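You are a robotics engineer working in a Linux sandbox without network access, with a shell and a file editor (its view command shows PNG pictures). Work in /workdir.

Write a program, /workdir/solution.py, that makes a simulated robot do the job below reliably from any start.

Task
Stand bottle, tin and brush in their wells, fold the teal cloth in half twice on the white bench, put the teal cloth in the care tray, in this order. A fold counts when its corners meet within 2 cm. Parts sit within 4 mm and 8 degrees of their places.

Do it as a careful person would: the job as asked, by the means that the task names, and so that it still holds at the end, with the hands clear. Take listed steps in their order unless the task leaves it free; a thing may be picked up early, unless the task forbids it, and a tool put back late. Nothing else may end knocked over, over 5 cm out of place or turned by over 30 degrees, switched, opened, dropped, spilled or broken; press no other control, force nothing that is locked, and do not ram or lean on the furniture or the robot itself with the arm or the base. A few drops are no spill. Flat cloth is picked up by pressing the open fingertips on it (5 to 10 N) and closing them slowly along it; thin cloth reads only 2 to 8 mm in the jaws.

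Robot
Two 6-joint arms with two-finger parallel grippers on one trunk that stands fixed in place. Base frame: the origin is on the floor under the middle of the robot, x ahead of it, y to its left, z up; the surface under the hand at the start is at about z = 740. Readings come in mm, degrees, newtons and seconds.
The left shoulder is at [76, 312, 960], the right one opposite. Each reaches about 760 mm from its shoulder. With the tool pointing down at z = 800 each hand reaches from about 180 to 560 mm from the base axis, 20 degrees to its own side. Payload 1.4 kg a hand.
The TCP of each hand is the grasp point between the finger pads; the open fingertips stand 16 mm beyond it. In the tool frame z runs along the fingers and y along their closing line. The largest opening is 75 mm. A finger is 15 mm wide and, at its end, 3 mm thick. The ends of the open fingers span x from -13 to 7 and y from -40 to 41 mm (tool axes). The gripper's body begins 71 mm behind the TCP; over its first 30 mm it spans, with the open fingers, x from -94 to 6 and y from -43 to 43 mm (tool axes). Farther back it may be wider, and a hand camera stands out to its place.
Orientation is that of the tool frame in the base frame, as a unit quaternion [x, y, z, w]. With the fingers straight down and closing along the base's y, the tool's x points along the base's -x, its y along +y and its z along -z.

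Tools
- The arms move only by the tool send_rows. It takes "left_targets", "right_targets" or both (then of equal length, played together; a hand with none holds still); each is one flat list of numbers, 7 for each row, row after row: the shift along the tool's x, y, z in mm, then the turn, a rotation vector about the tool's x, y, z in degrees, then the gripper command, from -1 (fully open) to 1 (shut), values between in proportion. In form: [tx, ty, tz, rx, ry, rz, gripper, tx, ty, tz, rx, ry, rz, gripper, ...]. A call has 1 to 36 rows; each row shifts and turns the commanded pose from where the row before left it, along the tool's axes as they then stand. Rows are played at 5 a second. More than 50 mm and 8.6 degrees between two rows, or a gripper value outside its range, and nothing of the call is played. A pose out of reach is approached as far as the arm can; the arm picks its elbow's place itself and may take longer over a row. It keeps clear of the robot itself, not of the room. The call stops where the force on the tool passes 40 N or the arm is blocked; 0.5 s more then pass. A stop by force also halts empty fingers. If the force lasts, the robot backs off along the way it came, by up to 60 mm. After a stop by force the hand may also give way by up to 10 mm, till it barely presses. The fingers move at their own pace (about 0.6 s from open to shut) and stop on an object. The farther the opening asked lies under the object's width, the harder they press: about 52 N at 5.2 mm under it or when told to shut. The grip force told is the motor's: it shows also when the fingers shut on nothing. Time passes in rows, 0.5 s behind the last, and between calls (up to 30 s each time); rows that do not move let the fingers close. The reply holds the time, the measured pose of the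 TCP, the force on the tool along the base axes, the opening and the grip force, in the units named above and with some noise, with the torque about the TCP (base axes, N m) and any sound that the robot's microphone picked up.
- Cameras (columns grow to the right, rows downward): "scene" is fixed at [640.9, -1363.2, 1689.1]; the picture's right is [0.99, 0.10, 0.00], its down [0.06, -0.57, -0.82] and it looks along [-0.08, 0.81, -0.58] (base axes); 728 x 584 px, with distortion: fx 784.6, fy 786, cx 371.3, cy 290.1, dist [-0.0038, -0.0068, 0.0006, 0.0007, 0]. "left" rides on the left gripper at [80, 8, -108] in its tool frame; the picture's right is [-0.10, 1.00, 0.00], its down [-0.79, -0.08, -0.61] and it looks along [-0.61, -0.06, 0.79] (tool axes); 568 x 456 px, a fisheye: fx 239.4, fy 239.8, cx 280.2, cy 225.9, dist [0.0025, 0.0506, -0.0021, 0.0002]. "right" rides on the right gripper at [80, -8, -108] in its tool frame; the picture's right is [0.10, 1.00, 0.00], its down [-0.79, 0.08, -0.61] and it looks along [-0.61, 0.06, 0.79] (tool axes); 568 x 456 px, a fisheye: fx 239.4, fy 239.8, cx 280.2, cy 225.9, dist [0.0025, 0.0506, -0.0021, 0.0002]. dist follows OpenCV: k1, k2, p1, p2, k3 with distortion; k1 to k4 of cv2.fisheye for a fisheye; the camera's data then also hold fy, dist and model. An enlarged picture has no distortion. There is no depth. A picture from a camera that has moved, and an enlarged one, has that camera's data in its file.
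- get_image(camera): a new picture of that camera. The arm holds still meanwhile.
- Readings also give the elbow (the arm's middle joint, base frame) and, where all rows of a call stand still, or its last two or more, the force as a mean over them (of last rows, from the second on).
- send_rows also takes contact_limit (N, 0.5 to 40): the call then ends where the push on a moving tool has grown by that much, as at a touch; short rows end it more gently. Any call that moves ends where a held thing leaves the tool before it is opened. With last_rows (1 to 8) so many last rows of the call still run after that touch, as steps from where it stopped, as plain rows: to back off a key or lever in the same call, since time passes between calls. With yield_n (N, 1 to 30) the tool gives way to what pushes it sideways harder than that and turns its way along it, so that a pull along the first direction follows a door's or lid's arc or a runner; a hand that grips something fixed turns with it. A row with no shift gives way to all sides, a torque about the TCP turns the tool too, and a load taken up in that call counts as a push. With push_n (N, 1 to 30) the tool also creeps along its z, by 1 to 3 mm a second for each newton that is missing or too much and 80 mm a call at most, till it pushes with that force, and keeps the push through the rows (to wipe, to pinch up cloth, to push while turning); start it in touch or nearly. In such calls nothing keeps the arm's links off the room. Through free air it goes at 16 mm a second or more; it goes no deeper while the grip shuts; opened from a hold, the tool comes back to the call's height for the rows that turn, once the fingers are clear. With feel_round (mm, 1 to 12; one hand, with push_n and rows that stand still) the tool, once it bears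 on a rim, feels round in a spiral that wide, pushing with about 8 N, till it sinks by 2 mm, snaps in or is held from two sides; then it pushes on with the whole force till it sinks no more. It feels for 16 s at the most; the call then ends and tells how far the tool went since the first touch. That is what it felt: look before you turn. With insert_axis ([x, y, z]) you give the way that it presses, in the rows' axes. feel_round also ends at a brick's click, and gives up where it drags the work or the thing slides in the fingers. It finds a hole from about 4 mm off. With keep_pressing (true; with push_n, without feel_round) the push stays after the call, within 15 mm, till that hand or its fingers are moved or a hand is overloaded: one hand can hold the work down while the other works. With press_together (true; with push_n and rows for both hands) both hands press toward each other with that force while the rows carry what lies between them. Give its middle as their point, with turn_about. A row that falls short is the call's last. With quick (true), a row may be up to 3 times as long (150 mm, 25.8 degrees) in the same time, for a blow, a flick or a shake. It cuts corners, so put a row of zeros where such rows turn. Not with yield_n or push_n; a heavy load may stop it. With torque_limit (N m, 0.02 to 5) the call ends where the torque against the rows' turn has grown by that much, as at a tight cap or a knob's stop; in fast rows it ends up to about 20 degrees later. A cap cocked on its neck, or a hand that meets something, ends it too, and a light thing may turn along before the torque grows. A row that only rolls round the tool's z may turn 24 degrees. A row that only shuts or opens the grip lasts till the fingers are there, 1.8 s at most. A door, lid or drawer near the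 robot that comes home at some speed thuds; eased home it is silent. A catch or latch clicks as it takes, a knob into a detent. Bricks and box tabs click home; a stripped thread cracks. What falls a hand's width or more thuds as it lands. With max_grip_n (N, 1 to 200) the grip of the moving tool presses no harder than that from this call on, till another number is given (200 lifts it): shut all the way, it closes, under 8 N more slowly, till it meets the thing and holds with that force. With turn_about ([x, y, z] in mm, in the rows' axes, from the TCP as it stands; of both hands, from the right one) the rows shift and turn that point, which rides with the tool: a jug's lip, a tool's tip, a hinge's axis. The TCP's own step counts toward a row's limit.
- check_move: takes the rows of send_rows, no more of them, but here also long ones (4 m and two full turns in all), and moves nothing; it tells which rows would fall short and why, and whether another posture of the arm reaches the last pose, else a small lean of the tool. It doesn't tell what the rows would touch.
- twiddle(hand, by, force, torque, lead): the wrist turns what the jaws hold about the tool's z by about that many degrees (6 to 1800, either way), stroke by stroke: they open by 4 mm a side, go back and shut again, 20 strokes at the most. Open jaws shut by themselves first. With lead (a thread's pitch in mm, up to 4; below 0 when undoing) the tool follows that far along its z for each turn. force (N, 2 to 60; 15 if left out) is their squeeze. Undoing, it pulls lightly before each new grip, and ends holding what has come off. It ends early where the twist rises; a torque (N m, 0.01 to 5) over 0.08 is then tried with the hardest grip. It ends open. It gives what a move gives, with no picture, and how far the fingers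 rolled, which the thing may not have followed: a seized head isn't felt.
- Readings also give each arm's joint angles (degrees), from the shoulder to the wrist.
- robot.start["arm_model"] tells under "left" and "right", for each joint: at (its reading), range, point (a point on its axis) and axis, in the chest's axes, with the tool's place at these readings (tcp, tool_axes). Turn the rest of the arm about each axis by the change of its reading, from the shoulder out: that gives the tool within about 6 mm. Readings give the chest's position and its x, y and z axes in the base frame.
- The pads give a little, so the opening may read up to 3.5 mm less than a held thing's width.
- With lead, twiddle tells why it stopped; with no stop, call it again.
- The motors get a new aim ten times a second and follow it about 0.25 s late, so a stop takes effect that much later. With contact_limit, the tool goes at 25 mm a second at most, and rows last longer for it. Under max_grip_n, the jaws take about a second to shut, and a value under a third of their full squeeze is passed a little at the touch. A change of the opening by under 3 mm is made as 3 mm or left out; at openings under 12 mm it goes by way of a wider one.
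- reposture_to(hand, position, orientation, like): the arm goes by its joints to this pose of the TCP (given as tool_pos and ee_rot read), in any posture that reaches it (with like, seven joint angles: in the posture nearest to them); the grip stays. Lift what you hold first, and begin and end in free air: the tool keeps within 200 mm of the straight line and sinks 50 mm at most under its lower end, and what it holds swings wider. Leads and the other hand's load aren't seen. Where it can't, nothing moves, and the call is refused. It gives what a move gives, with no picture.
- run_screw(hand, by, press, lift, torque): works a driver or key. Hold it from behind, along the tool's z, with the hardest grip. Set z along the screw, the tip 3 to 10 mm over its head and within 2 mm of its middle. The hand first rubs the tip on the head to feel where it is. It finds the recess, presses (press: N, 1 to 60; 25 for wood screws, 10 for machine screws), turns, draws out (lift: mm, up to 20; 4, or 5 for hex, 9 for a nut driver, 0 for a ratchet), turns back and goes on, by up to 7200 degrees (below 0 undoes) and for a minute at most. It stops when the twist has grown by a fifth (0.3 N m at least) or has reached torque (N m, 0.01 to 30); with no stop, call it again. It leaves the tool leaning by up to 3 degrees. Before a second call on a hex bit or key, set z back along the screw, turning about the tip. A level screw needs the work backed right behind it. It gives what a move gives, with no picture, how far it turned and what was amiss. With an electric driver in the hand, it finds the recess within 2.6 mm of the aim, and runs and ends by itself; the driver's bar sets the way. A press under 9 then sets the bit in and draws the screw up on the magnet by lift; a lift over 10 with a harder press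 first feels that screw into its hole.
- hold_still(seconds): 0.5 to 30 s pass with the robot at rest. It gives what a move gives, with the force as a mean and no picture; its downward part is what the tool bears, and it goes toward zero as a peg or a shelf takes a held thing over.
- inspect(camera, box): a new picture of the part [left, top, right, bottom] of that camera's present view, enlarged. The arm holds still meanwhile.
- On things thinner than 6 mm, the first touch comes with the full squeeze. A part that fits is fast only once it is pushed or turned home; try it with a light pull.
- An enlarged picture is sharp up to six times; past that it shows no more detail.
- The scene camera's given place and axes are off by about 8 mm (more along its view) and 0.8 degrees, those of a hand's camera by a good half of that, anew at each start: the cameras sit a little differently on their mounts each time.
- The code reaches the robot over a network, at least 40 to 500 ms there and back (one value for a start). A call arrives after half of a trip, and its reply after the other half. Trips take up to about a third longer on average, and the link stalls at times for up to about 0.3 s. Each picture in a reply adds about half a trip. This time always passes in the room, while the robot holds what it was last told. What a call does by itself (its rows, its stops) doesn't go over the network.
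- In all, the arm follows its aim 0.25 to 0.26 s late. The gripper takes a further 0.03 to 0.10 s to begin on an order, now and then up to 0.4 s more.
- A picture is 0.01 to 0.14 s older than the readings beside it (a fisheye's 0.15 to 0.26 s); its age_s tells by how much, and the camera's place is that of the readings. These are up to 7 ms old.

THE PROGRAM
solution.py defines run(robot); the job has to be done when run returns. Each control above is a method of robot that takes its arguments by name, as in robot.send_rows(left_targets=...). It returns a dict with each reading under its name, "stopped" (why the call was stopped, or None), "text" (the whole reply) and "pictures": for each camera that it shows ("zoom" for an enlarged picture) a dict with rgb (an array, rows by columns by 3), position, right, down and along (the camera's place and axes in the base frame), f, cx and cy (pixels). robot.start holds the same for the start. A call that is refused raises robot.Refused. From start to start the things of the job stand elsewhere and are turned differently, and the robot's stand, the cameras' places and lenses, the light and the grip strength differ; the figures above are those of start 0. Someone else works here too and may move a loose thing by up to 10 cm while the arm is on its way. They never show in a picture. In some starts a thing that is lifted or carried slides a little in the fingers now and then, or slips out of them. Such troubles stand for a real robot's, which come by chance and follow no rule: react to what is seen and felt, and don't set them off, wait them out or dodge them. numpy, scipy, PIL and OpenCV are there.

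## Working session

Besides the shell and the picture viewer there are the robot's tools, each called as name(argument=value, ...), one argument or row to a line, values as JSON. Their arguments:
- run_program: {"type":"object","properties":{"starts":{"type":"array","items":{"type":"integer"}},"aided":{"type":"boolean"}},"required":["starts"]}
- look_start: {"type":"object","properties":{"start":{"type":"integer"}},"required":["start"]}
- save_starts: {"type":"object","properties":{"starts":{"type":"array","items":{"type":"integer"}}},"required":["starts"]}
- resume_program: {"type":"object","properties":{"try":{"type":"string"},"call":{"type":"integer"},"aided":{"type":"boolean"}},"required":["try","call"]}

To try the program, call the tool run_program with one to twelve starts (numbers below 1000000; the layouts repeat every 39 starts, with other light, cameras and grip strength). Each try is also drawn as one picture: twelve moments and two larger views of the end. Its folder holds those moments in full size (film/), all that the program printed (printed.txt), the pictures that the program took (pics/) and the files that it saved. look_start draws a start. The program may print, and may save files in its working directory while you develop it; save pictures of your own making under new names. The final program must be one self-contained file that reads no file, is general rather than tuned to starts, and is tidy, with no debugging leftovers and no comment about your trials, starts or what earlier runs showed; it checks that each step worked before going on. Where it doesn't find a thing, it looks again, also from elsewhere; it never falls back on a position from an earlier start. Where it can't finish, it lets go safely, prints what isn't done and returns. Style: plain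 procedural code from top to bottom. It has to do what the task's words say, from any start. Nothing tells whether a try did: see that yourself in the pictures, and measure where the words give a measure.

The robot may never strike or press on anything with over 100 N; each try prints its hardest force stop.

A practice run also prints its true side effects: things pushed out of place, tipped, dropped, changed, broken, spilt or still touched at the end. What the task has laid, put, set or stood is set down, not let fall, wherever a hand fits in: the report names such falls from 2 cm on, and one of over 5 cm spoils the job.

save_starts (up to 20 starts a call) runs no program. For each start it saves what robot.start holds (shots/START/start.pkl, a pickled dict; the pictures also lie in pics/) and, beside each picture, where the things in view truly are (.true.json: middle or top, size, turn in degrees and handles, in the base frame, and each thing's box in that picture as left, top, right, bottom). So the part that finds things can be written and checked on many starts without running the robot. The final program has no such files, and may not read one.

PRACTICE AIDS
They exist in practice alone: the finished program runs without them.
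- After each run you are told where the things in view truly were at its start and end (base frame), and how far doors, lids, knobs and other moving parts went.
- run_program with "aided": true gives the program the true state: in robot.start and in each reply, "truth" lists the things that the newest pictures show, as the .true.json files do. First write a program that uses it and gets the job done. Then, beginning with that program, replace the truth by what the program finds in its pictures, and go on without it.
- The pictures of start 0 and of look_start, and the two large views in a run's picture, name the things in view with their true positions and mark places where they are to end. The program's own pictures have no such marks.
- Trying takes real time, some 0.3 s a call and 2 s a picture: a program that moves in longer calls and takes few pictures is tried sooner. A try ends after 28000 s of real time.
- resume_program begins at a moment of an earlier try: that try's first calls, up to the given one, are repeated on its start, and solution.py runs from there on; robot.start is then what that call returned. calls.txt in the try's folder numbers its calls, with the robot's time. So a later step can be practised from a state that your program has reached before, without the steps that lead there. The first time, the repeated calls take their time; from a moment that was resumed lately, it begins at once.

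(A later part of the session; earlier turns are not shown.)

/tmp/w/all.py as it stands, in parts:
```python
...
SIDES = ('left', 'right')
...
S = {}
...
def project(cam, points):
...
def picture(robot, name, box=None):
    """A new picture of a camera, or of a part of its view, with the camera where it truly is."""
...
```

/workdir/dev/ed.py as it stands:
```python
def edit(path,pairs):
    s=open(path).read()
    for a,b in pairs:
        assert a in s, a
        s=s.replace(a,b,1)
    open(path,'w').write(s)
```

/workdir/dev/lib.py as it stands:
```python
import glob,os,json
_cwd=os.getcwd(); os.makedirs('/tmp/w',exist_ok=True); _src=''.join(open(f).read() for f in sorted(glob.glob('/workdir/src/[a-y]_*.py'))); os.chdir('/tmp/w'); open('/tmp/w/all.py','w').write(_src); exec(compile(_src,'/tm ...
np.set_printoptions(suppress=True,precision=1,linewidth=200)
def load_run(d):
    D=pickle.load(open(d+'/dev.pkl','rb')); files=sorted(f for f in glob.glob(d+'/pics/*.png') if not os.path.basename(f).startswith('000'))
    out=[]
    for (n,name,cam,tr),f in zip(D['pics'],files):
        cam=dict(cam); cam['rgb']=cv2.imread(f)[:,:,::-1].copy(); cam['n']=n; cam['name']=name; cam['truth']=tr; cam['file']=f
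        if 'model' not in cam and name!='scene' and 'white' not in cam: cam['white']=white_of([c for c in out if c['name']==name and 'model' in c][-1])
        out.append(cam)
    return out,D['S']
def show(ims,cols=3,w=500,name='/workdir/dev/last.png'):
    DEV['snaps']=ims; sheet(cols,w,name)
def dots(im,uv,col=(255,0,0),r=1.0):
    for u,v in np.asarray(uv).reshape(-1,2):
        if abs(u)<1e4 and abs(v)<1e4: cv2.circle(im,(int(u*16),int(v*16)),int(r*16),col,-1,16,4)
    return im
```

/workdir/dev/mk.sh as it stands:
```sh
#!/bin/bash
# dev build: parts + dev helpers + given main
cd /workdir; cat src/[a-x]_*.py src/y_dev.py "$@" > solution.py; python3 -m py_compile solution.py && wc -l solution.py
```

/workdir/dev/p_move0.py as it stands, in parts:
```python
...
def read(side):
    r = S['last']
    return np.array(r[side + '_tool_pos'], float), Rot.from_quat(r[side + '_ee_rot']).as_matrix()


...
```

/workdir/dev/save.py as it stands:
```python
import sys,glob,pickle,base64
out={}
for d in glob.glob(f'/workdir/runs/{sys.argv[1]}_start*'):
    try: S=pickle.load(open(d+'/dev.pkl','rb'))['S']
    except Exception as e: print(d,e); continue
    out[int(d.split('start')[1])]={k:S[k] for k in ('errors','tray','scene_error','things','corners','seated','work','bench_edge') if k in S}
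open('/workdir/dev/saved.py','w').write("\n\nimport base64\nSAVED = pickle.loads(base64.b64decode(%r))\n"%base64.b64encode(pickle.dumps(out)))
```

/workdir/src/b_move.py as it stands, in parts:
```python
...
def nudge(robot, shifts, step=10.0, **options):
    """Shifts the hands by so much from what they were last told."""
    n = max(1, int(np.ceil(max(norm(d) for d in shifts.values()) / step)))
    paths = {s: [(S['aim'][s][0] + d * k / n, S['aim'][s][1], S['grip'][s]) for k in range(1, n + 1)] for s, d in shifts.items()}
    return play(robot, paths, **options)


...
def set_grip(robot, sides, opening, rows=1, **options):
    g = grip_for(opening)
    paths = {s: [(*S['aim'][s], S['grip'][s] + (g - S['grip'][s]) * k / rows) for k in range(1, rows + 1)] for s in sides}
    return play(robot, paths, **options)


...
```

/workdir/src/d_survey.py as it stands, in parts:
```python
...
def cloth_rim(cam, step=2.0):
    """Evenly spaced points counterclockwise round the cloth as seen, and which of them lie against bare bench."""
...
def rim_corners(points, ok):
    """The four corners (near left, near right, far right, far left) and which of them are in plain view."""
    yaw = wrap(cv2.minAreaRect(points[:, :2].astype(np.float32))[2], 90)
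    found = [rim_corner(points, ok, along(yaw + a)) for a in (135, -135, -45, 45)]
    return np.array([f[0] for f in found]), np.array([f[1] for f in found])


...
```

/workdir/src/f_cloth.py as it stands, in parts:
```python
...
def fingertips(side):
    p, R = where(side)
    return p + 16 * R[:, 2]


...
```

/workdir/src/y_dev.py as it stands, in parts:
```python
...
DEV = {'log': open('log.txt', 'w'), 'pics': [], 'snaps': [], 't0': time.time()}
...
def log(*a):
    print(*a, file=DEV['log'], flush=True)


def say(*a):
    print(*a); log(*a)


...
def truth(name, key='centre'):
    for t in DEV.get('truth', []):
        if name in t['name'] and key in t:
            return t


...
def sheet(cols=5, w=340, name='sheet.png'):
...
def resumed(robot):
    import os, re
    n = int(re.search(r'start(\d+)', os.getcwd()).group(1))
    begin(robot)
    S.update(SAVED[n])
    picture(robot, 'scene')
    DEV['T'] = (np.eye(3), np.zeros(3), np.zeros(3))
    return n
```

View /workdir/runs/027_start48/sheet.png

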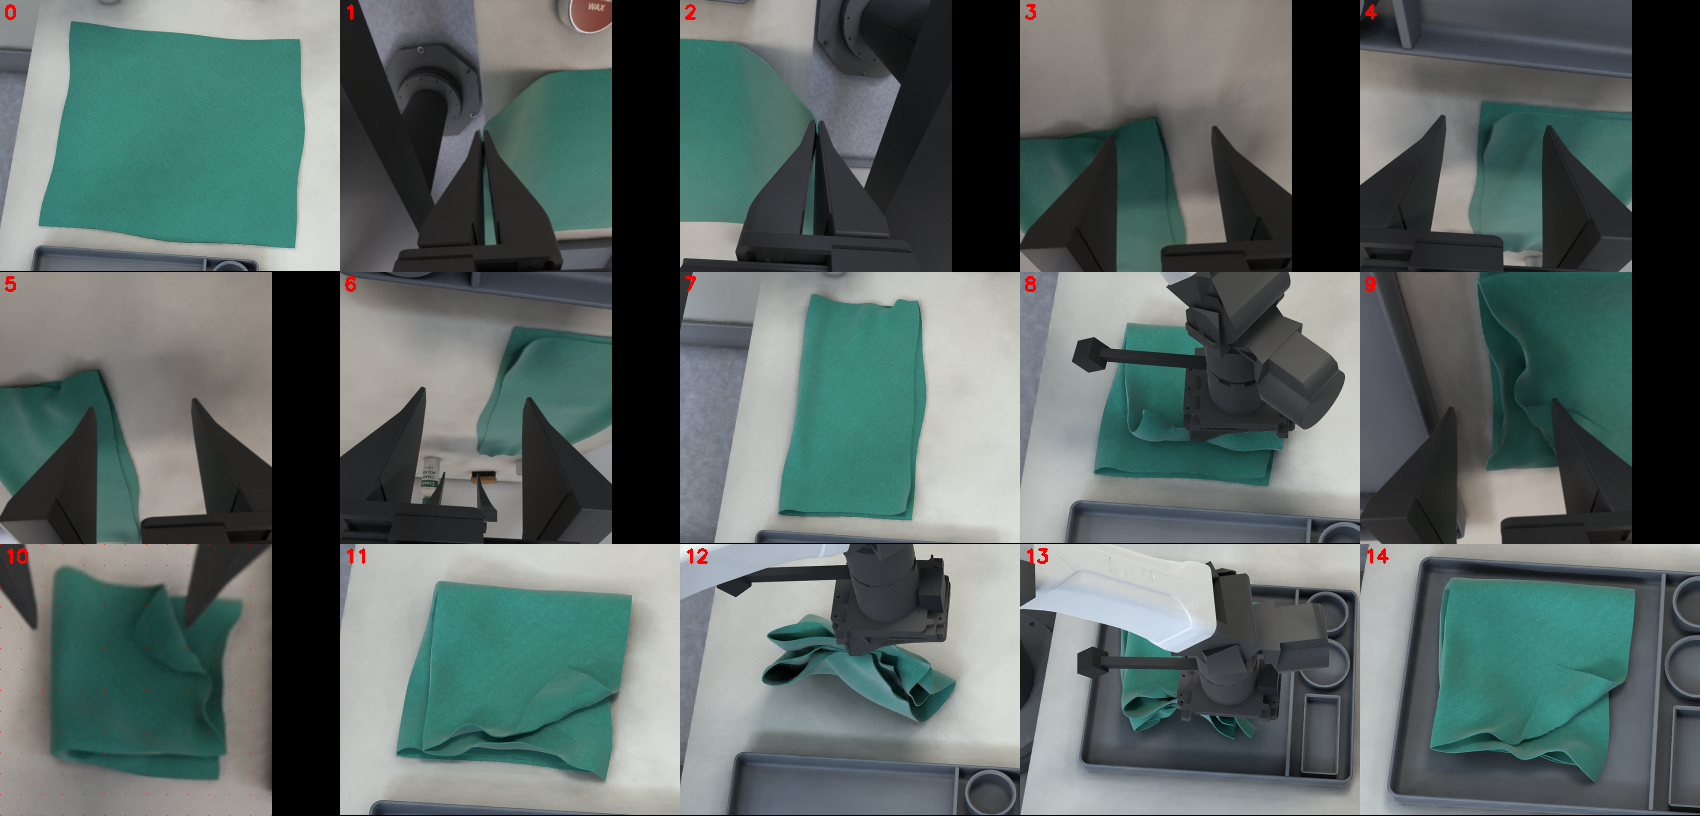

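View /workdir/runs/027_start74/sheet.png

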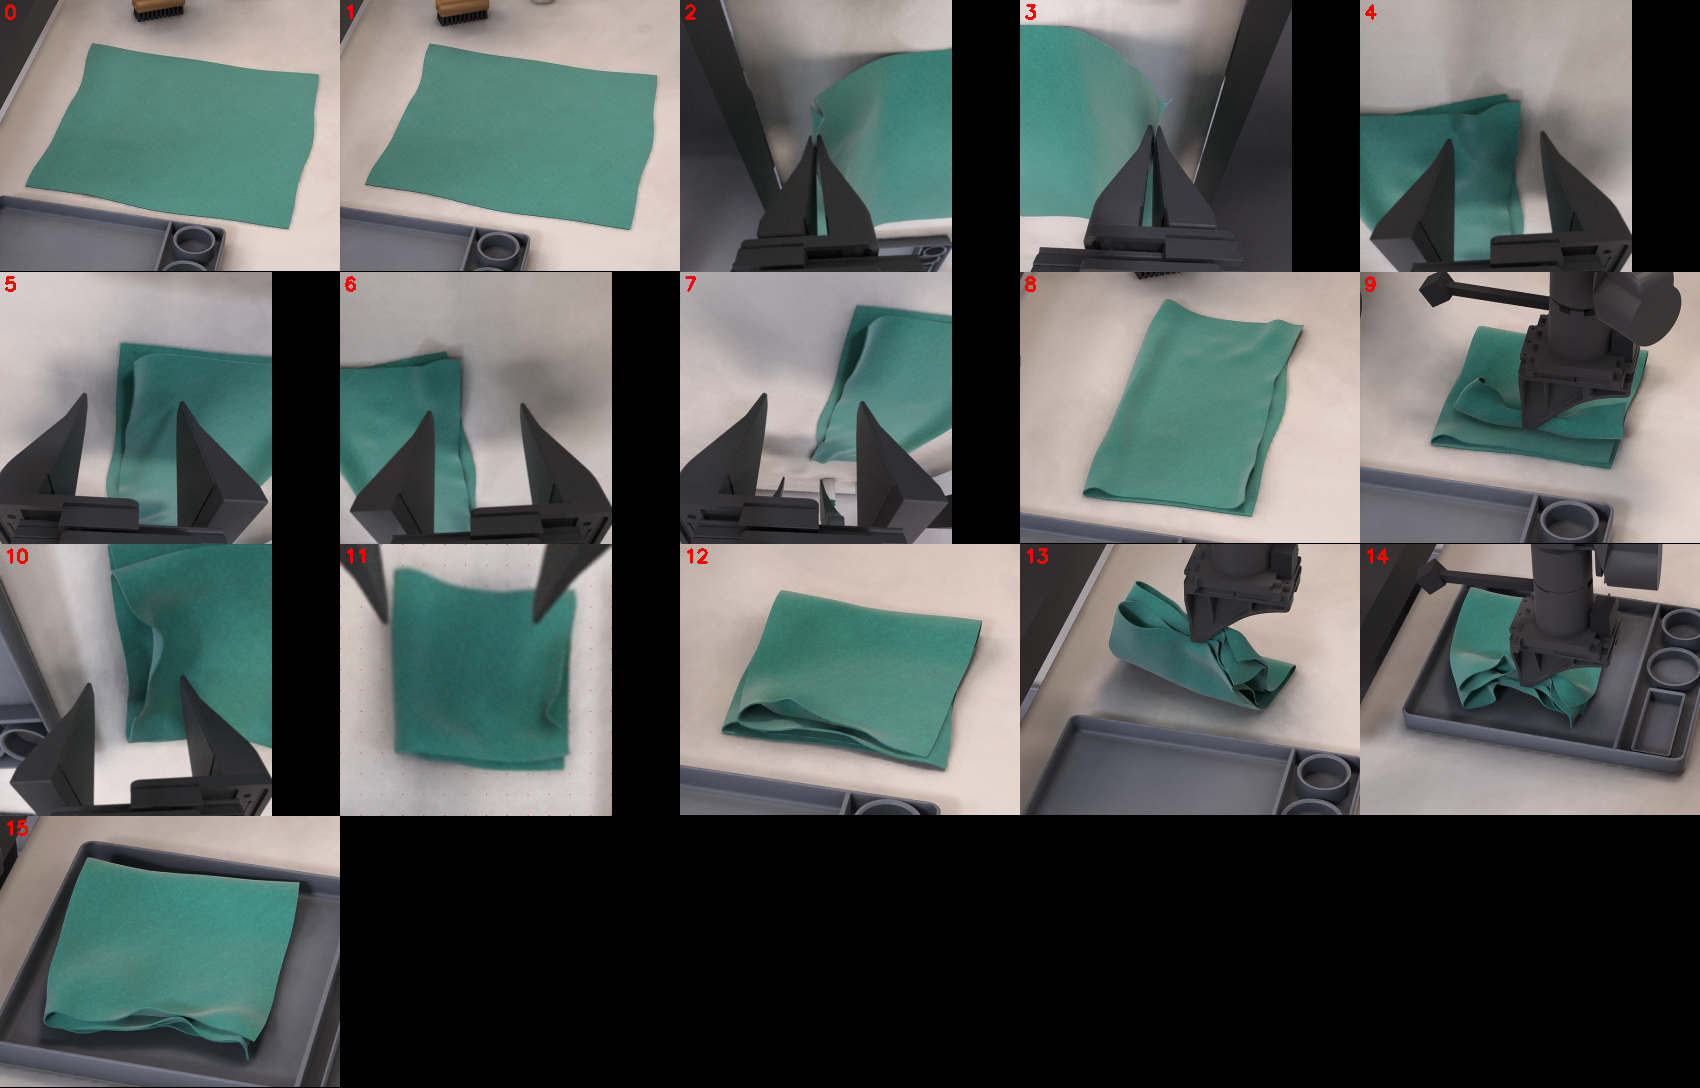

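```bash
cd /workdir && cat > dev/a27.py <<'EOF'
exec(open('/workdir/dev/lib.py').read())
import sys
ims=[]
for n in (9,48,31,70):
    pics,S0=load_run(f'/workdir/runs/027_start{n}')
    # zoomed scene after fold 1
    L=open(f'/workdir/runs/027_start{n}/log.txt').read().split('\n')
    idx=[i for i,l in enumerate(L) if l.startswith('measured')]
    k=[i for i in idx if 'd01 3' in L[i+1] and 'open 0.5' in L[i+1]][0]
    call=int(L[k-1].split('#')[1].split()[0])
    cam=[c for c in pics if c['n']==call][0]
    t=[v for kk,v in cam['truth'].items() if 'cloth' in kk][0]
    rim=cloth_rim(cam)[0]; c=rim_corners(*cloth_rim(cam))[0]
    for p in (c[3],c[2]):
        uv=project(cam,p+[-25,0,0]).astype(int); h=75
        im=cv2.copyMakeBorder(cam['rgb'],h,h,h,h,0)[uv[1]:uv[1]+2*h,uv[0]:uv[0]+2*h]
        ims.append(cv2.resize(im,None,fx=3,fy=3,interpolation=cv2.INTER_CUBIC))
    hs=[c for c in pics if c['name']=='left' and 'model' not in c and c['n']<call]
    ims+= [hs[0]['rgb'],hs[-1]['rgb']]
show(ims,4,400)
EOF
python3 dev/a27.py
```

```text
(no output)
```

View /workdir/dev/last.png

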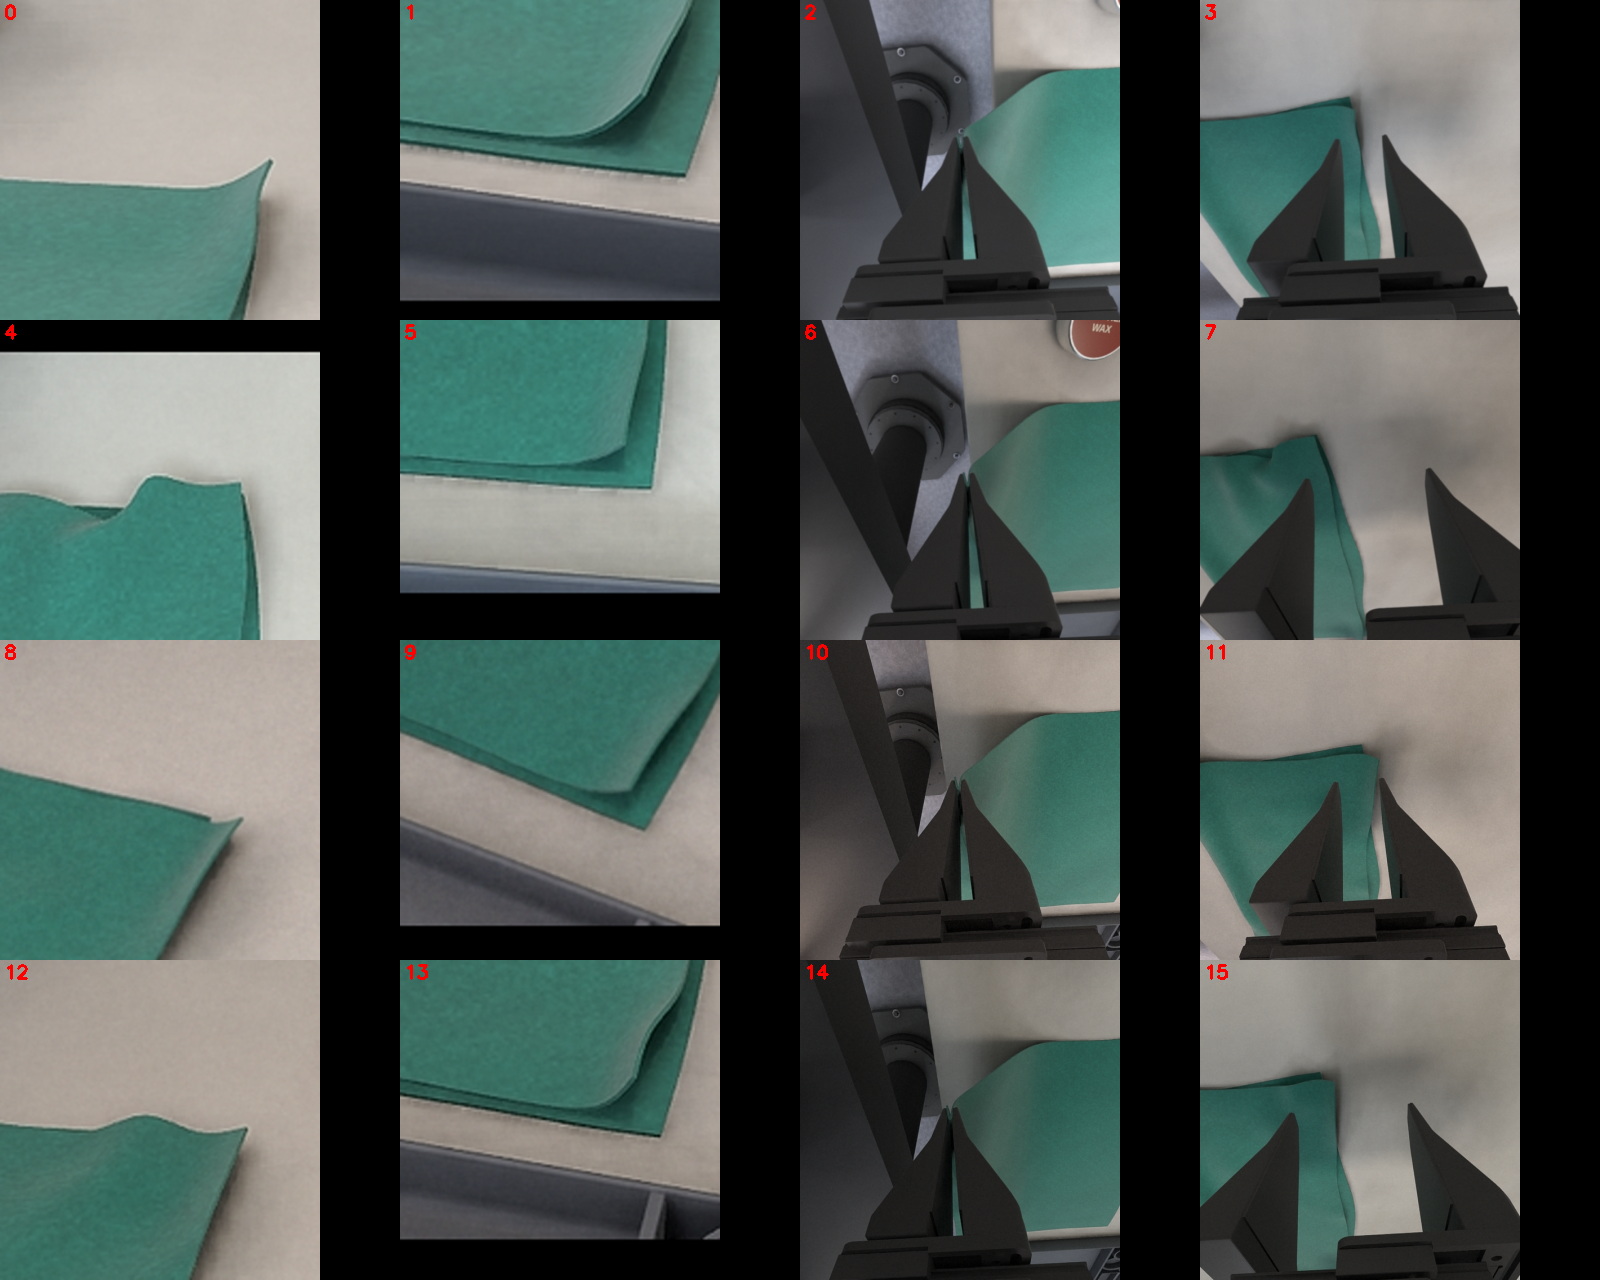

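```bash
cd /workdir && for n in 48 70 9 31; do echo == $n; sed -n '/^near the end/,/^measured/p' runs/027_start$n/log.txt | grep -v picture | sed 's/array//g; s/  */ /g' | cut -c1-130 | head -14; done
```

```text
== 48
near the end {'left': ([463.9, 307.7, 741.5]), 'right': ([472.2, -37.2, 741.5])}
 TRUE [[404, 304, 793], [403, -32, 795], [473, -37, 741], [464, 307, 741]] top 809.0 open 0.53 d03 79 d12 89 d01 336 d23 344 d02 3
 #64 t80.8 l n4 p[428.3 295.1 771.8] d[ 1.3 -2.3 8.9] dR[-0.5 -0.7 -0.5] F[-0.8 -0.7 3.6] w2.7 g10.0 
 #64 t80.8 r n4 p[433.7 -28.1 766.7] d[-1.3 0.5 3.9] dR[0.3 0.6 0.1] F[-9.9 -6.5 1. ] w2.5 g11.5 
 #65 t81.6 l n1 p[427.5 296.8 760.8] d[ 1.5 -2.6 5.4] dR[-0.7 -0.9 -0.4] F[-0.4 -1.1 1.2] w2.7 g9.5 
 #65 t81.6 r n1 p[434.1 -28.5 764.2] d[-2.1 0.6 4.7] dR[0.2 1.2 0.2] F[-2.6 -1. 0.4] w2.5 g12.0 
 #66 t82.4 l n1 p[427.7 296.9 762.2] d[ 2. -3. 4.9] dR[-0.9 -0.7 -0.3] F[0.5 0.1 0.2] w2.7 g9.5 
 #66 t82.4 r n1 p[435.2 -28.4 760.3] d[-1.8 0.8 1.8] dR[0.6 1.2 0.3] F[ 9.9 8.8 -0.9] w2.5 g12.0 
release [([427.6, 296.8, 746.2]), ([435.2, -28.3, 744.3])] [2.7, 2.5]
 #67 t84.3 l n6 p[457. 296.7 768.7] d[-0. -1.4 3.7] dR[-0.6 -0.5 0.2] F[-3.2 0.1 -0.6] w66.3 g0.0 
 #67 t84.3 r n6 p[461.9 -24.9 764.5] d[-3.1 -0. -1. ] dR[-0.3 1.4 -0. ] F[ 2.4 1.1 -0.3] w65.7 g0.0 
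 #70 t88.1 l n14 p[490.3 297.8 808.2] d[-1.8 -1.1 -2.9] dR[-0.6 0.4 0.2] F[-3.1 0.7 -1.6] w66.3 g0.1 
 #70 t88.1 r n14 p[496.9 -28.7 807.7] d[-3.2 0.1 -3.7] dR[-0.4 1.3 0.2] F[-9.6 -4.1 -0.2] w65.7 g0.1 
 #73 t92.9 l n19 p[ 318.9 300.7 1000.2] d[-1.1 0.8 0.2] dR[-0.7 -0.1 -0.4] F[ 1. 0.4 -0.2] w66.3 g0.1 
== 70
near the end {'left': ([464. , 312.5, 741.5]), 'right': ([470.7, -32.4, 741.5])}
 TRUE [[403, 312, 792], [397, -25, 798], [470, -31, 741], [462, 313, 741]] top 815.0 open 0.52 d03 78 d12 93 d01 337 d23 344 d02 3
 #77 t106.3 l n4 p[425.6 300.8 764.8] d[-1.7 -0.3 1.8] dR[-0.5 0.5 -0.3] F[-1.4 -0.9 2.4] w2.8 g11.8 
 #77 t106.3 r n4 p[430.8 -22.1 769.3] d[-2.7 0.3 6.3] dR[0.1 0.7 0.2] F[-3.7 -2.1 1.2] w2.8 g6.1 
 #78 t107.2 l n1 p[426.8 300.9 762.7] d[-2. -0.5 1.2] dR[-0.3 0.7 -0.5] F[-3.3 1.1 2.2] w2.8 g11.9 
 #78 t107.2 r n1 p[435.1 -20.5 765.6] d[-0.7 2.3 8. ] dR[1. 0.3 0.2] F[ 5.9 5.2 -1.3] w2.8 g6.4 
 #79 t108.2 r n1 p[434.1 -21.2 763.2] d[-0.3 3.3 7.8] dR[1.3 0.3 0.2] F[ 0.9 1.1 -0.3] w2.8 g6.2 
release [([427.4, 301.4, 746.8]), ([434.1, -21.1, 747.2])] [2.8, 2.8]
 #80 t110.1 l n6 p[457.9 299.9 765.6] d[ 0.6 -1.7 0.6] dR[-0.5 -0.3 0.1] F[-7.8 0.4 1.8] w65.6 g0.0 
 #80 t110.1 r n6 p[461.6 -19.3 770.9] d[-1.9 2.6 5.9] dR[0.6 0.2 0.2] F[-10.8 -10.1 1.2] w65.6 g0.1 
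 #83 t114.4 l n14 p[491.6 301.5 804.8] d[-0.8 -0.8 -6.2] dR[-0.4 0.5 0.1] F[-0.2 -0.4 -0.7] w65.6 g0.1 
 #83 t114.4 r n14 p[496.5 -20.4 812.8] d[-1.9 -1.1 0.8] dR[-0.3 0.6 0.1] F[5.3 3.8 0. ] w65.6 g0.1 
 #86 t119.0 l n16 p[323.9 300. 999.6] d[ 3.8 0. -0.5] dR[-0.5 0.1 -0.6] F[ 2. -0.8 0.7] w65.6 g0.0 
 #86 t119.0 r n16 p[ 253.3 -301.6 1003.8] d[ 3.4 -1.6 3.8] dR[0.7 0. 0.5] F[4.7 0. 2.9] w65.6 g0.1 
== 9
near the end {'left': ([468.7, 316.7, 741.5]), 'right': ([473.4, -29.2, 741.5])}
 TRUE [[406, 313, 793], [404, -22, 795], [474, -28, 741], [468, 316, 741]] top 810.0 open 0.53 d03 81 d12 89 d01 335 d23 344 d02 3
 #63 t94.3 l n4 p[433.7 303.9 767. ] d[ 2. -2. 4.1] dR[-0.8 -0.6 -0.5] F[-4.3 1.2 1.7] w2.7 g6.4 
 #63 t94.3 r n4 p[433.4 -19.3 767.2] d[-3. 0.1 4.4] dR[-0. 0.7 -0.2] F[-4.6 -2.8 0.6] w2.6 g12.0 
 #64 t95.4 l n1 p[432.1 305.3 763.2] d[ 2. -2.4 3.6] dR[-1. -0.6 -0.7] F[-0.4 0.1 1.5] w2.7 g6.7 
 #64 t95.4 r n1 p[437.4 -17.7 763.5] d[-1.5 1.8 4.2] dR[0.5 0.3 0.2] F[3.4 3.2 0.3] w2.6 g11.6 
 #65 t96.4 r n1 p[437.4 -18.2 763.4] d[-0.6 2.7 4.5] dR[0.8 0.2 0.4] F[2.3 1.6 1.7] w2.6 g12.3 
release [([432.1, 305.1, 747.3]), ([437.4, -18.1, 747.4])] [2.7, 2.6]
 #66 t97.7 l n1 p[431.4 305. 762. ] d[ 1.3 -2.7 2.4] dR[-1. -0.2 -0.6] F[-0.2 0. 0.8] w23.8 g0.0 
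 #66 t97.7 r n1 p[437.2 -18.4 763. ] d[-0.8 2.5 4.2] dR[0.6 0.4 0.4] F[-2.7 -1. 1.6] w23.6 g0.1 
 #67 t101.8 l n16 p[473. 305.9 808.4] d[-0.7 -0.6 -2.7] dR[-0.6 0.5 0.1] F[-0.4 -0.1 -1.5] w23.8 g0.0 
 #67 t101.8 r n16 p[477.3 -14.2 811.2] d[-0.9 1.5 -0.5] dR[-0.1 0.5 0.3] F[9.2 7.5 0.5] w23.6 g0.2 
 #70 t107.0 l n16 p[323.4 302. 999.9] d[ 3.4 2.2 -0.1] dR[-1. -0.3 -0.7] F[1.1 0.4 1.1] w23.8 g0.1 
 #70 t107.0 r n16 p[ 254.8 -300.5 1001.9] d[ 4.7 -0.5 2. ] dR[0.5 0.1 0.6] F[2.2 1.2 3.7] w23.6 g0.0 
== 31
near the end {'left': ([462.8, 301.7, 741.5]), 'right': ([471.6, -43. , 741.5])}
 TRUE [[400, 297, 793], [401, -37, 797], [472, -42, 741], [462, 301, 741]] top 813.0 open 0.52 d03 81 d12 91 d01 334 d23 343 d02 3
 #78 t126.9 l n4 p[424. 289.1 766.6] d[-2.1 -0.7 3.6] dR[-0.1 0.4 -0.3] F[-3.6 -0.6 2.4] w2.9 g7.4 
 #78 t126.9 r n4 p[433.5 -31.8 768.6] d[-0.8 1.1 5.6] dR[0.3 0.6 0. ] F[-8.7 -6.7 0.6] w2.9 g11.3 
 #79 t128.0 l n1 p[424.8 289.3 761.8] d[-3. -1. 1.9] dR[-0. 0.6 -0.3] F[-2.2 -0.7 1.9] w2.9 g7.0 
 #79 t128.0 r n1 p[434.9 -30. 764.4] d[-0.1 4. 6.2] dR[0.9 0.4 0.3] F[ 6. 5.7 -0.3] w2.9 g11.2 
 #80 t129.2 l n1 p[427.1 289.5 762.8] d[-1.8 -1.2 2. ] dR[ 0. 0.4 -0.3] F[-0.8 0.1 1.3] w2.9 g7.1 
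 #80 t129.2 r n1 p[434.5 -33.6 759.9] d[0. 3. 2.9] dR[1.2 0.5 0.4] F[ 3.2 2.8 -0.1] w2.9 g11.1 
release [([427.2, 289.5, 746.8]), ([434.5, -33.4, 743.9])] [2.9, 2.9]
 #81 t130.5 l n1 p[428.5 289.8 762.4] d[-0.4 -0.9 1.5] dR[-0. 0.2 -0.2] F[-2. 0.2 0.3] w23.8 g0.1 
 #81 t130.5 r n1 p[434.8 -33.9 760.3] d[0.3 2.7 3.3] dR[1. 0.5 0.4] F[-2. -1.7 -0.5] w23.8 g0.0 
 #82 t134.7 l n16 p[466.3 291. 807.2] d[-1.8 0.2 -3.8] dR[-0.1 0.5 0.2] F[ 0.4 0. -0.8] w23.8 g0.1 
 #82 t134.7 r n16 p[474. -29.3 810.4] d[-2.2 -1.6 -1.3] dR[0.1 0.7 0.3] F[ 4.3 4.4 -2.2] w23.8 g0.0 
 #85 t140.1 l n16 p[323.3 299.3 999.2] d[ 3.3 -0.7 -0.9] dR[-0.3 0.1 -0.4] F[1.2 0.5 1.3] w23.8 g0.0 
```

```bash
cd /workdir && cat > dev/a28.py <<'EOF'
import sys,glob,re,ast,numpy as np
np.set_printoptions(suppress=True,precision=0,linewidth=200)
def nums(l): return [float(x) for x in re.findall(r'-?\d+\.?\d*',l.replace('float64',''))]
for run in sys.argv[1:]:
  for d in sorted(glob.glob(f'/workdir/runs/{run}_start*'),key=lambda d:(int(d.split('start')[1])%39,int(d.split('start')[1]))):
    L=open(d+'/log.txt').read().split('\n')
    def T(tag,after=0):
        i=[i for i,l in enumerate(L) if l.startswith(tag) and i>after][0]
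        return i,np.array(ast.literal_eval(L[i+1].split('TRUE')[1].split('top')[0].strip()))
    try:
        i,a=T('dragged'); j,b=T('near the end'); k,c=T('measured',j)
    except Exception: continue
    rel=np.array(nums([l for l in L[j:] if l.startswith('release')][0])[:6]).reshape(2,3)
    dep=nums([l for l in L if l.startswith('PINCH')][0])[-2:]
    par=([l for l in L if l.startswith('PAR')]+[''])[0][4:9]
    print(d[-12:].split('/')[-1],par if run>='027' else '', *[f"| dep {dep[s]:.0f} len {a[3-s,0]-a[s,0]:.0f} far {b[3-s,0]-a[3-s,0]:3.0f} {c[3-s,0]-b[3-s,0]:3.0f} tail {c[s,0]-rel[s,0]:.0f} z{rel[s,2]-740:.0f} err {c[s,0]-c[3-s,0]:3.0f}" for s in (0,1)])
EOF
python3 dev/a28.py 025 027
```

```text
025_start9  | dep 37 len 250 far  -7   2 tail 52 z7 err   9 | dep 34 len 249 far   4   0 tail 29 z7 err  -5
025_start48  | dep 39 len 247 far  -5   2 tail 49 z8 err   7 | dep 34 len 248 far   1   0 tail 29 z5 err  -5
025_start87  | dep 38 len 249 far  -5   7 tail 52 z8 err   4 | dep 33 len 249 far   2   0 tail 30 z5 err  -3
025_start61  | dep 37 len 241 far  -7   6 tail 48 z7 err   3 | dep 35 len 246 far   3   0 tail 30 z6 err  -4
025_start100  | dep 38 len 245 far  -7   4 tail 49 z8 err   7 | dep 36 len 248 far   4   0 tail 29 z6 err  -3
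025_start31  | dep 35 len 250 far  -7   6 tail 60 z6 err  15 | dep 37 len 246 far   4  -3 tail 30 z5 err   0
025_start70  | dep 35 len 246 far  -7   1 tail 50 z7 err   9 | dep 37 len 245 far   4   0 tail 29 z7 err  -4
025_start109  | dep 35 len 247 far  -9   1 tail 50 z8 err  10 | dep 39 len 244 far   5   1 tail 27 z7 err  -5
025_start35  | dep 35 len 249 far  -5 -18 tail 16 z5 err  -4 | dep 33 len 253 far   2  26 tail 50 z8 err  -8
025_start74  | dep 38 len 249 far  -8   6 tail 54 z7 err  11 | dep 35 len 248 far   4   0 tail 30 z8 err  -3
025_start113  | dep 39 len 245 far  -5   7 tail 56 z7 err  13 | dep 33 len 248 far   3  -1 tail 30 z7 err  -3
027_start9 0 10  | dep 39 len 252 far  -5  -3 tail 37 z7 err   4 | dep 34 len 250 far   2   1 tail 28 z7 err -10
027_start48 1 10  | dep 38 len 248 far  -7 -10 tail 26 z6 err   0 | dep 34 len 246 far   3   0 tail 30 z4 err  -8
027_start87 2 10  | dep 36 len 248 far  -7   7 tail 49 z7 err   7 | dep 35 len 248 far   3  -1 tail 30 z8 err  -7
027_start22 0 32  | dep 39 len 245 far  -6   6 tail 48 z7 err   5 | dep 33 len 251 far   2   2 tail 34 z8 err  -5
027_start61 1 32  | dep 37 len 242 far  -4   2 tail 40 z7 err   6 | dep 33 len 258 far   1  -7 tail 24 z4 err  -7
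027_start100 2 32  | dep 38 len 243 far  -5  -1 tail 33 z7 err  -1 | dep 33 len 256 far   3  -1 tail 30 z7 err  -6
027_start31 0 10  | dep 36 len 247 far  -8   5 tail 52 z7 err  12 | dep 38 len 245 far   4 -11 tail 20 z4 err  -6
027_start70 1 10  | dep 38 len 250 far -10   5 tail 51 z7 err  11 | dep 37 len 245 far   4   0 tail 28 z7 err  -8
027_start109 2 10  | dep 36 len 250 far  -7  -4 tail 36 z6 err   4 | dep 37 len 245 far   3   3 tail 17 z8 err -23
027_start35 0 32  | dep 36 len 243 far  -6   4 tail 50 z8 err  15 | dep 32 len 257 far   2  -1 tail 36 z8 err  -3
027_start74 1 32  | dep 36 len 245 far  -5   4 tail 50 z7 err  12 | dep 32 len 259 far   1   0 tail 30 z7 err  -8
027_start113 2 32  | dep 34 len 246 far  -6   9 tail 48 z6 err   6 | dep 31 len 257 far   2   0 tail 32 z8 err  -5
```

```bash
cd /workdir && python3 dev/save.py 027 && cat > dev/m15.py <<'EOF'


def run(robot):
    try:
        resumed(robot)
        def shots():
            for s in SIDES: DEV['snaps'].append(picture(robot, s, [225, 150, 345, 246])['rgb'])
            c = np.array(truth('cloth')['own_corners'])
            say(np.round([fingertips(s) for s in SIDES])[:, ::2].tolist(), c[:, ::2].astype(int).tolist())
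        shots()
        set_grip(robot, SIDES, 24)
        shots()
        for k in range(4):
            nudge(robot, {s: np.array([10.0, 0, 0.5]) for s in SIDES}, step=6)
            shots()
    finally:
        order = DEV['snaps']; DEV['snaps'] = order[::2] + order[1::2]
        sheet(6, 300)
EOF
dev/mk.sh dev/saved.py dev/m15.py
```

```text
2155 solution.py
```

resume_program(
  try="027_start70",
  call=79,
  aided=true,
)

```text
start 70: the program crashed; ended at 109 s after 2 calls; force stops 0; side effects: ck cloth is still touched; picture: runs/028_start70/film.png
truly, at the start (base frame, mm): polish bottle middle [504.0, 446.0, 797.0], turned -155.0 degrees; wax tin middle [379.0, 519.0, 756.0], turned 102.0 degrees; upholstery brush middle [320.0, 422.0, 758.0], turned -87.0 degrees; teal cloth middle [465.0, 178.0, 741.0], its own corners [[260.0, 321.0, 741.0], [323.0, -16.0, 741.0], [660.0, 40.0, 741.0], [597.0, 377.0, 741.0]], 100% lying open; white bench top [545.0, 135.0, 740.0], turned -90.0 degrees; care tray top [361.0, -175.0, 744.0], turned -90.0 degrees; care tray middle [395.0, -175.0, 752.0], turned -90.0 degrees
truly, at the end (base frame, mm): polish bottle middle [504.0, 446.0, 797.0], turned -155.0 degrees; wax tin middle [379.0, 519.0, 756.0], turned 102.0 degrees; upholstery brush middle [320.0, 422.0, 758.0], turned -87.0 degrees; teal cloth middle [381.0, 136.0, 744.0], its own corners [[418.0, 308.0, 746.0], [428.0, -27.0, 747.0], [465.0, -32.0, 741.0], [459.0, 308.0, 741.0]], 51% lying open; white bench top [545.0, 135.0, 740.0], turned -90.0 degrees; care tray top [361.0, -175.0, 744.0], turned -90.0 degrees; care tray middle [395.0, -175.0, 752.0], turned -90.0 degrees; notebook middle [765.0, -285.0, 746.0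], turned -10.0 degrees
Traceback (most recent call last):
  File "solution.py", line 2147, in run
    shots()
    ~~~~~^^
  File "solution.py", line 2144, in shots
    for s in SIDES: DEV['snaps'].append(picture(robot, s, [225, 150, 345, 246])['rgb'])
                                        ~~~~~~~^^^^^^^^^^^^^^^^^^^^^^^^^^^^^^^^
  File "solution.py", line 476, in picture
    cam['white'] = white_of(S[name + '_view'])
                            ~^^^^^^^^^^^^^^^^
KeyError: 'left_view'
```

View /workdir/runs/028_start70/sheet.png

```text
The path /workdir/runs/028_start70/sheet.png does not exist. Please provide a valid path.
```

```bash
cd /workdir && sed -i "s/^    picture(robot, 'scene')\n    DEV\['T'\]/X/" src/y_dev.py && python3 - <<'EOF'
import sys; sys.path.insert(0,'/workdir/dev')
from ed import edit
edit('/workdir/src/y_dev.py',[("    picture(robot, 'scene')\n    DEV['T']","    for camera in ('scene', *SIDES): picture(robot, camera)\n    DEV['T']")])
edit('/workdir/dev/m15.py',[("        resumed(robot)\n","        resumed(robot)\n        S['grip'] = {s: 1.0 for s in SIDES}\n")])
EOF
dev/mk.sh dev/saved.py dev/m15.py
```

```text
2156 solution.py
```

resume_program(
  try="027_start70",
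  call=79,
  aided=true,
)

```text
start 70: the program ran to its end; ended at 119 s after 20 calls; force stops 0; side effects: ck cloth is still touched; picture: runs/029_start70/film.png
truly, at the start (base frame, mm): polish bottle middle [504.0, 446.0, 797.0], turned -155.0 degrees; wax tin middle [379.0, 519.0, 756.0], turned 102.0 degrees; upholstery brush middle [320.0, 422.0, 758.0], turned -87.0 degrees; teal cloth middle [465.0, 178.0, 741.0], its own corners [[260.0, 321.0, 741.0], [323.0, -16.0, 741.0], [660.0, 40.0, 741.0], [597.0, 377.0, 741.0]], 100% lying open; white bench top [545.0, 135.0, 740.0], turned -90.0 degrees; care tray top [361.0, -175.0, 744.0], turned -90.0 degrees; care tray middle [395.0, -175.0, 752.0], turned -90.0 degrees
truly, at the end (base frame, mm): polish bottle middle [504.0, 446.0, 797.0], turned -155.0 degrees; wax tin middle [379.0, 519.0, 756.0], turned 102.0 degrees; upholstery brush middle [320.0, 422.0, 758.0], turned -87.0 degrees; teal cloth middle [384.0, 135.0, 742.0], its own corners [[471.0, 303.0, 755.0], [464.0, -29.0, 748.0], [465.0, -32.0, 741.0], [459.0, 309.0, 741.0]], 51% lying open; white bench top [545.0, 135.0, 740.0], turned -90.0 degrees; care tray top [361.0, -175.0, 744.0], turned -90.0 degrees; care tray middle [395.0, -175.0, 752.0], turned -90.0 degrees; notebook middle [765.0, -285.0, 746.0], turned -10.0 degrees
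[[427.0, 747.0], [434.0, 747.0]] [[418, 746], [428, 747], [465, 741], [459, 741]]
[[430.0, 747.0], [435.0, 747.0]] [[410, 757], [419, 756], [465, 741], [459, 741]]
[[440.0, 747.0], [443.0, 747.0]] [[420, 768], [445, 761], [465, 741], [459, 741]]
[[450.0, 747.0], [453.0, 746.0]] [[444, 783], [456, 758], [465, 741], [459, 741]]
[[460.0, 748.0], [463.0, 747.0]] [[461, 759], [457, 757], [465, 741], [459, 741]]
[[470.0, 748.0], [473.0, 747.0]] [[471, 755], [464, 748], [465, 741], [459, 741]]
```

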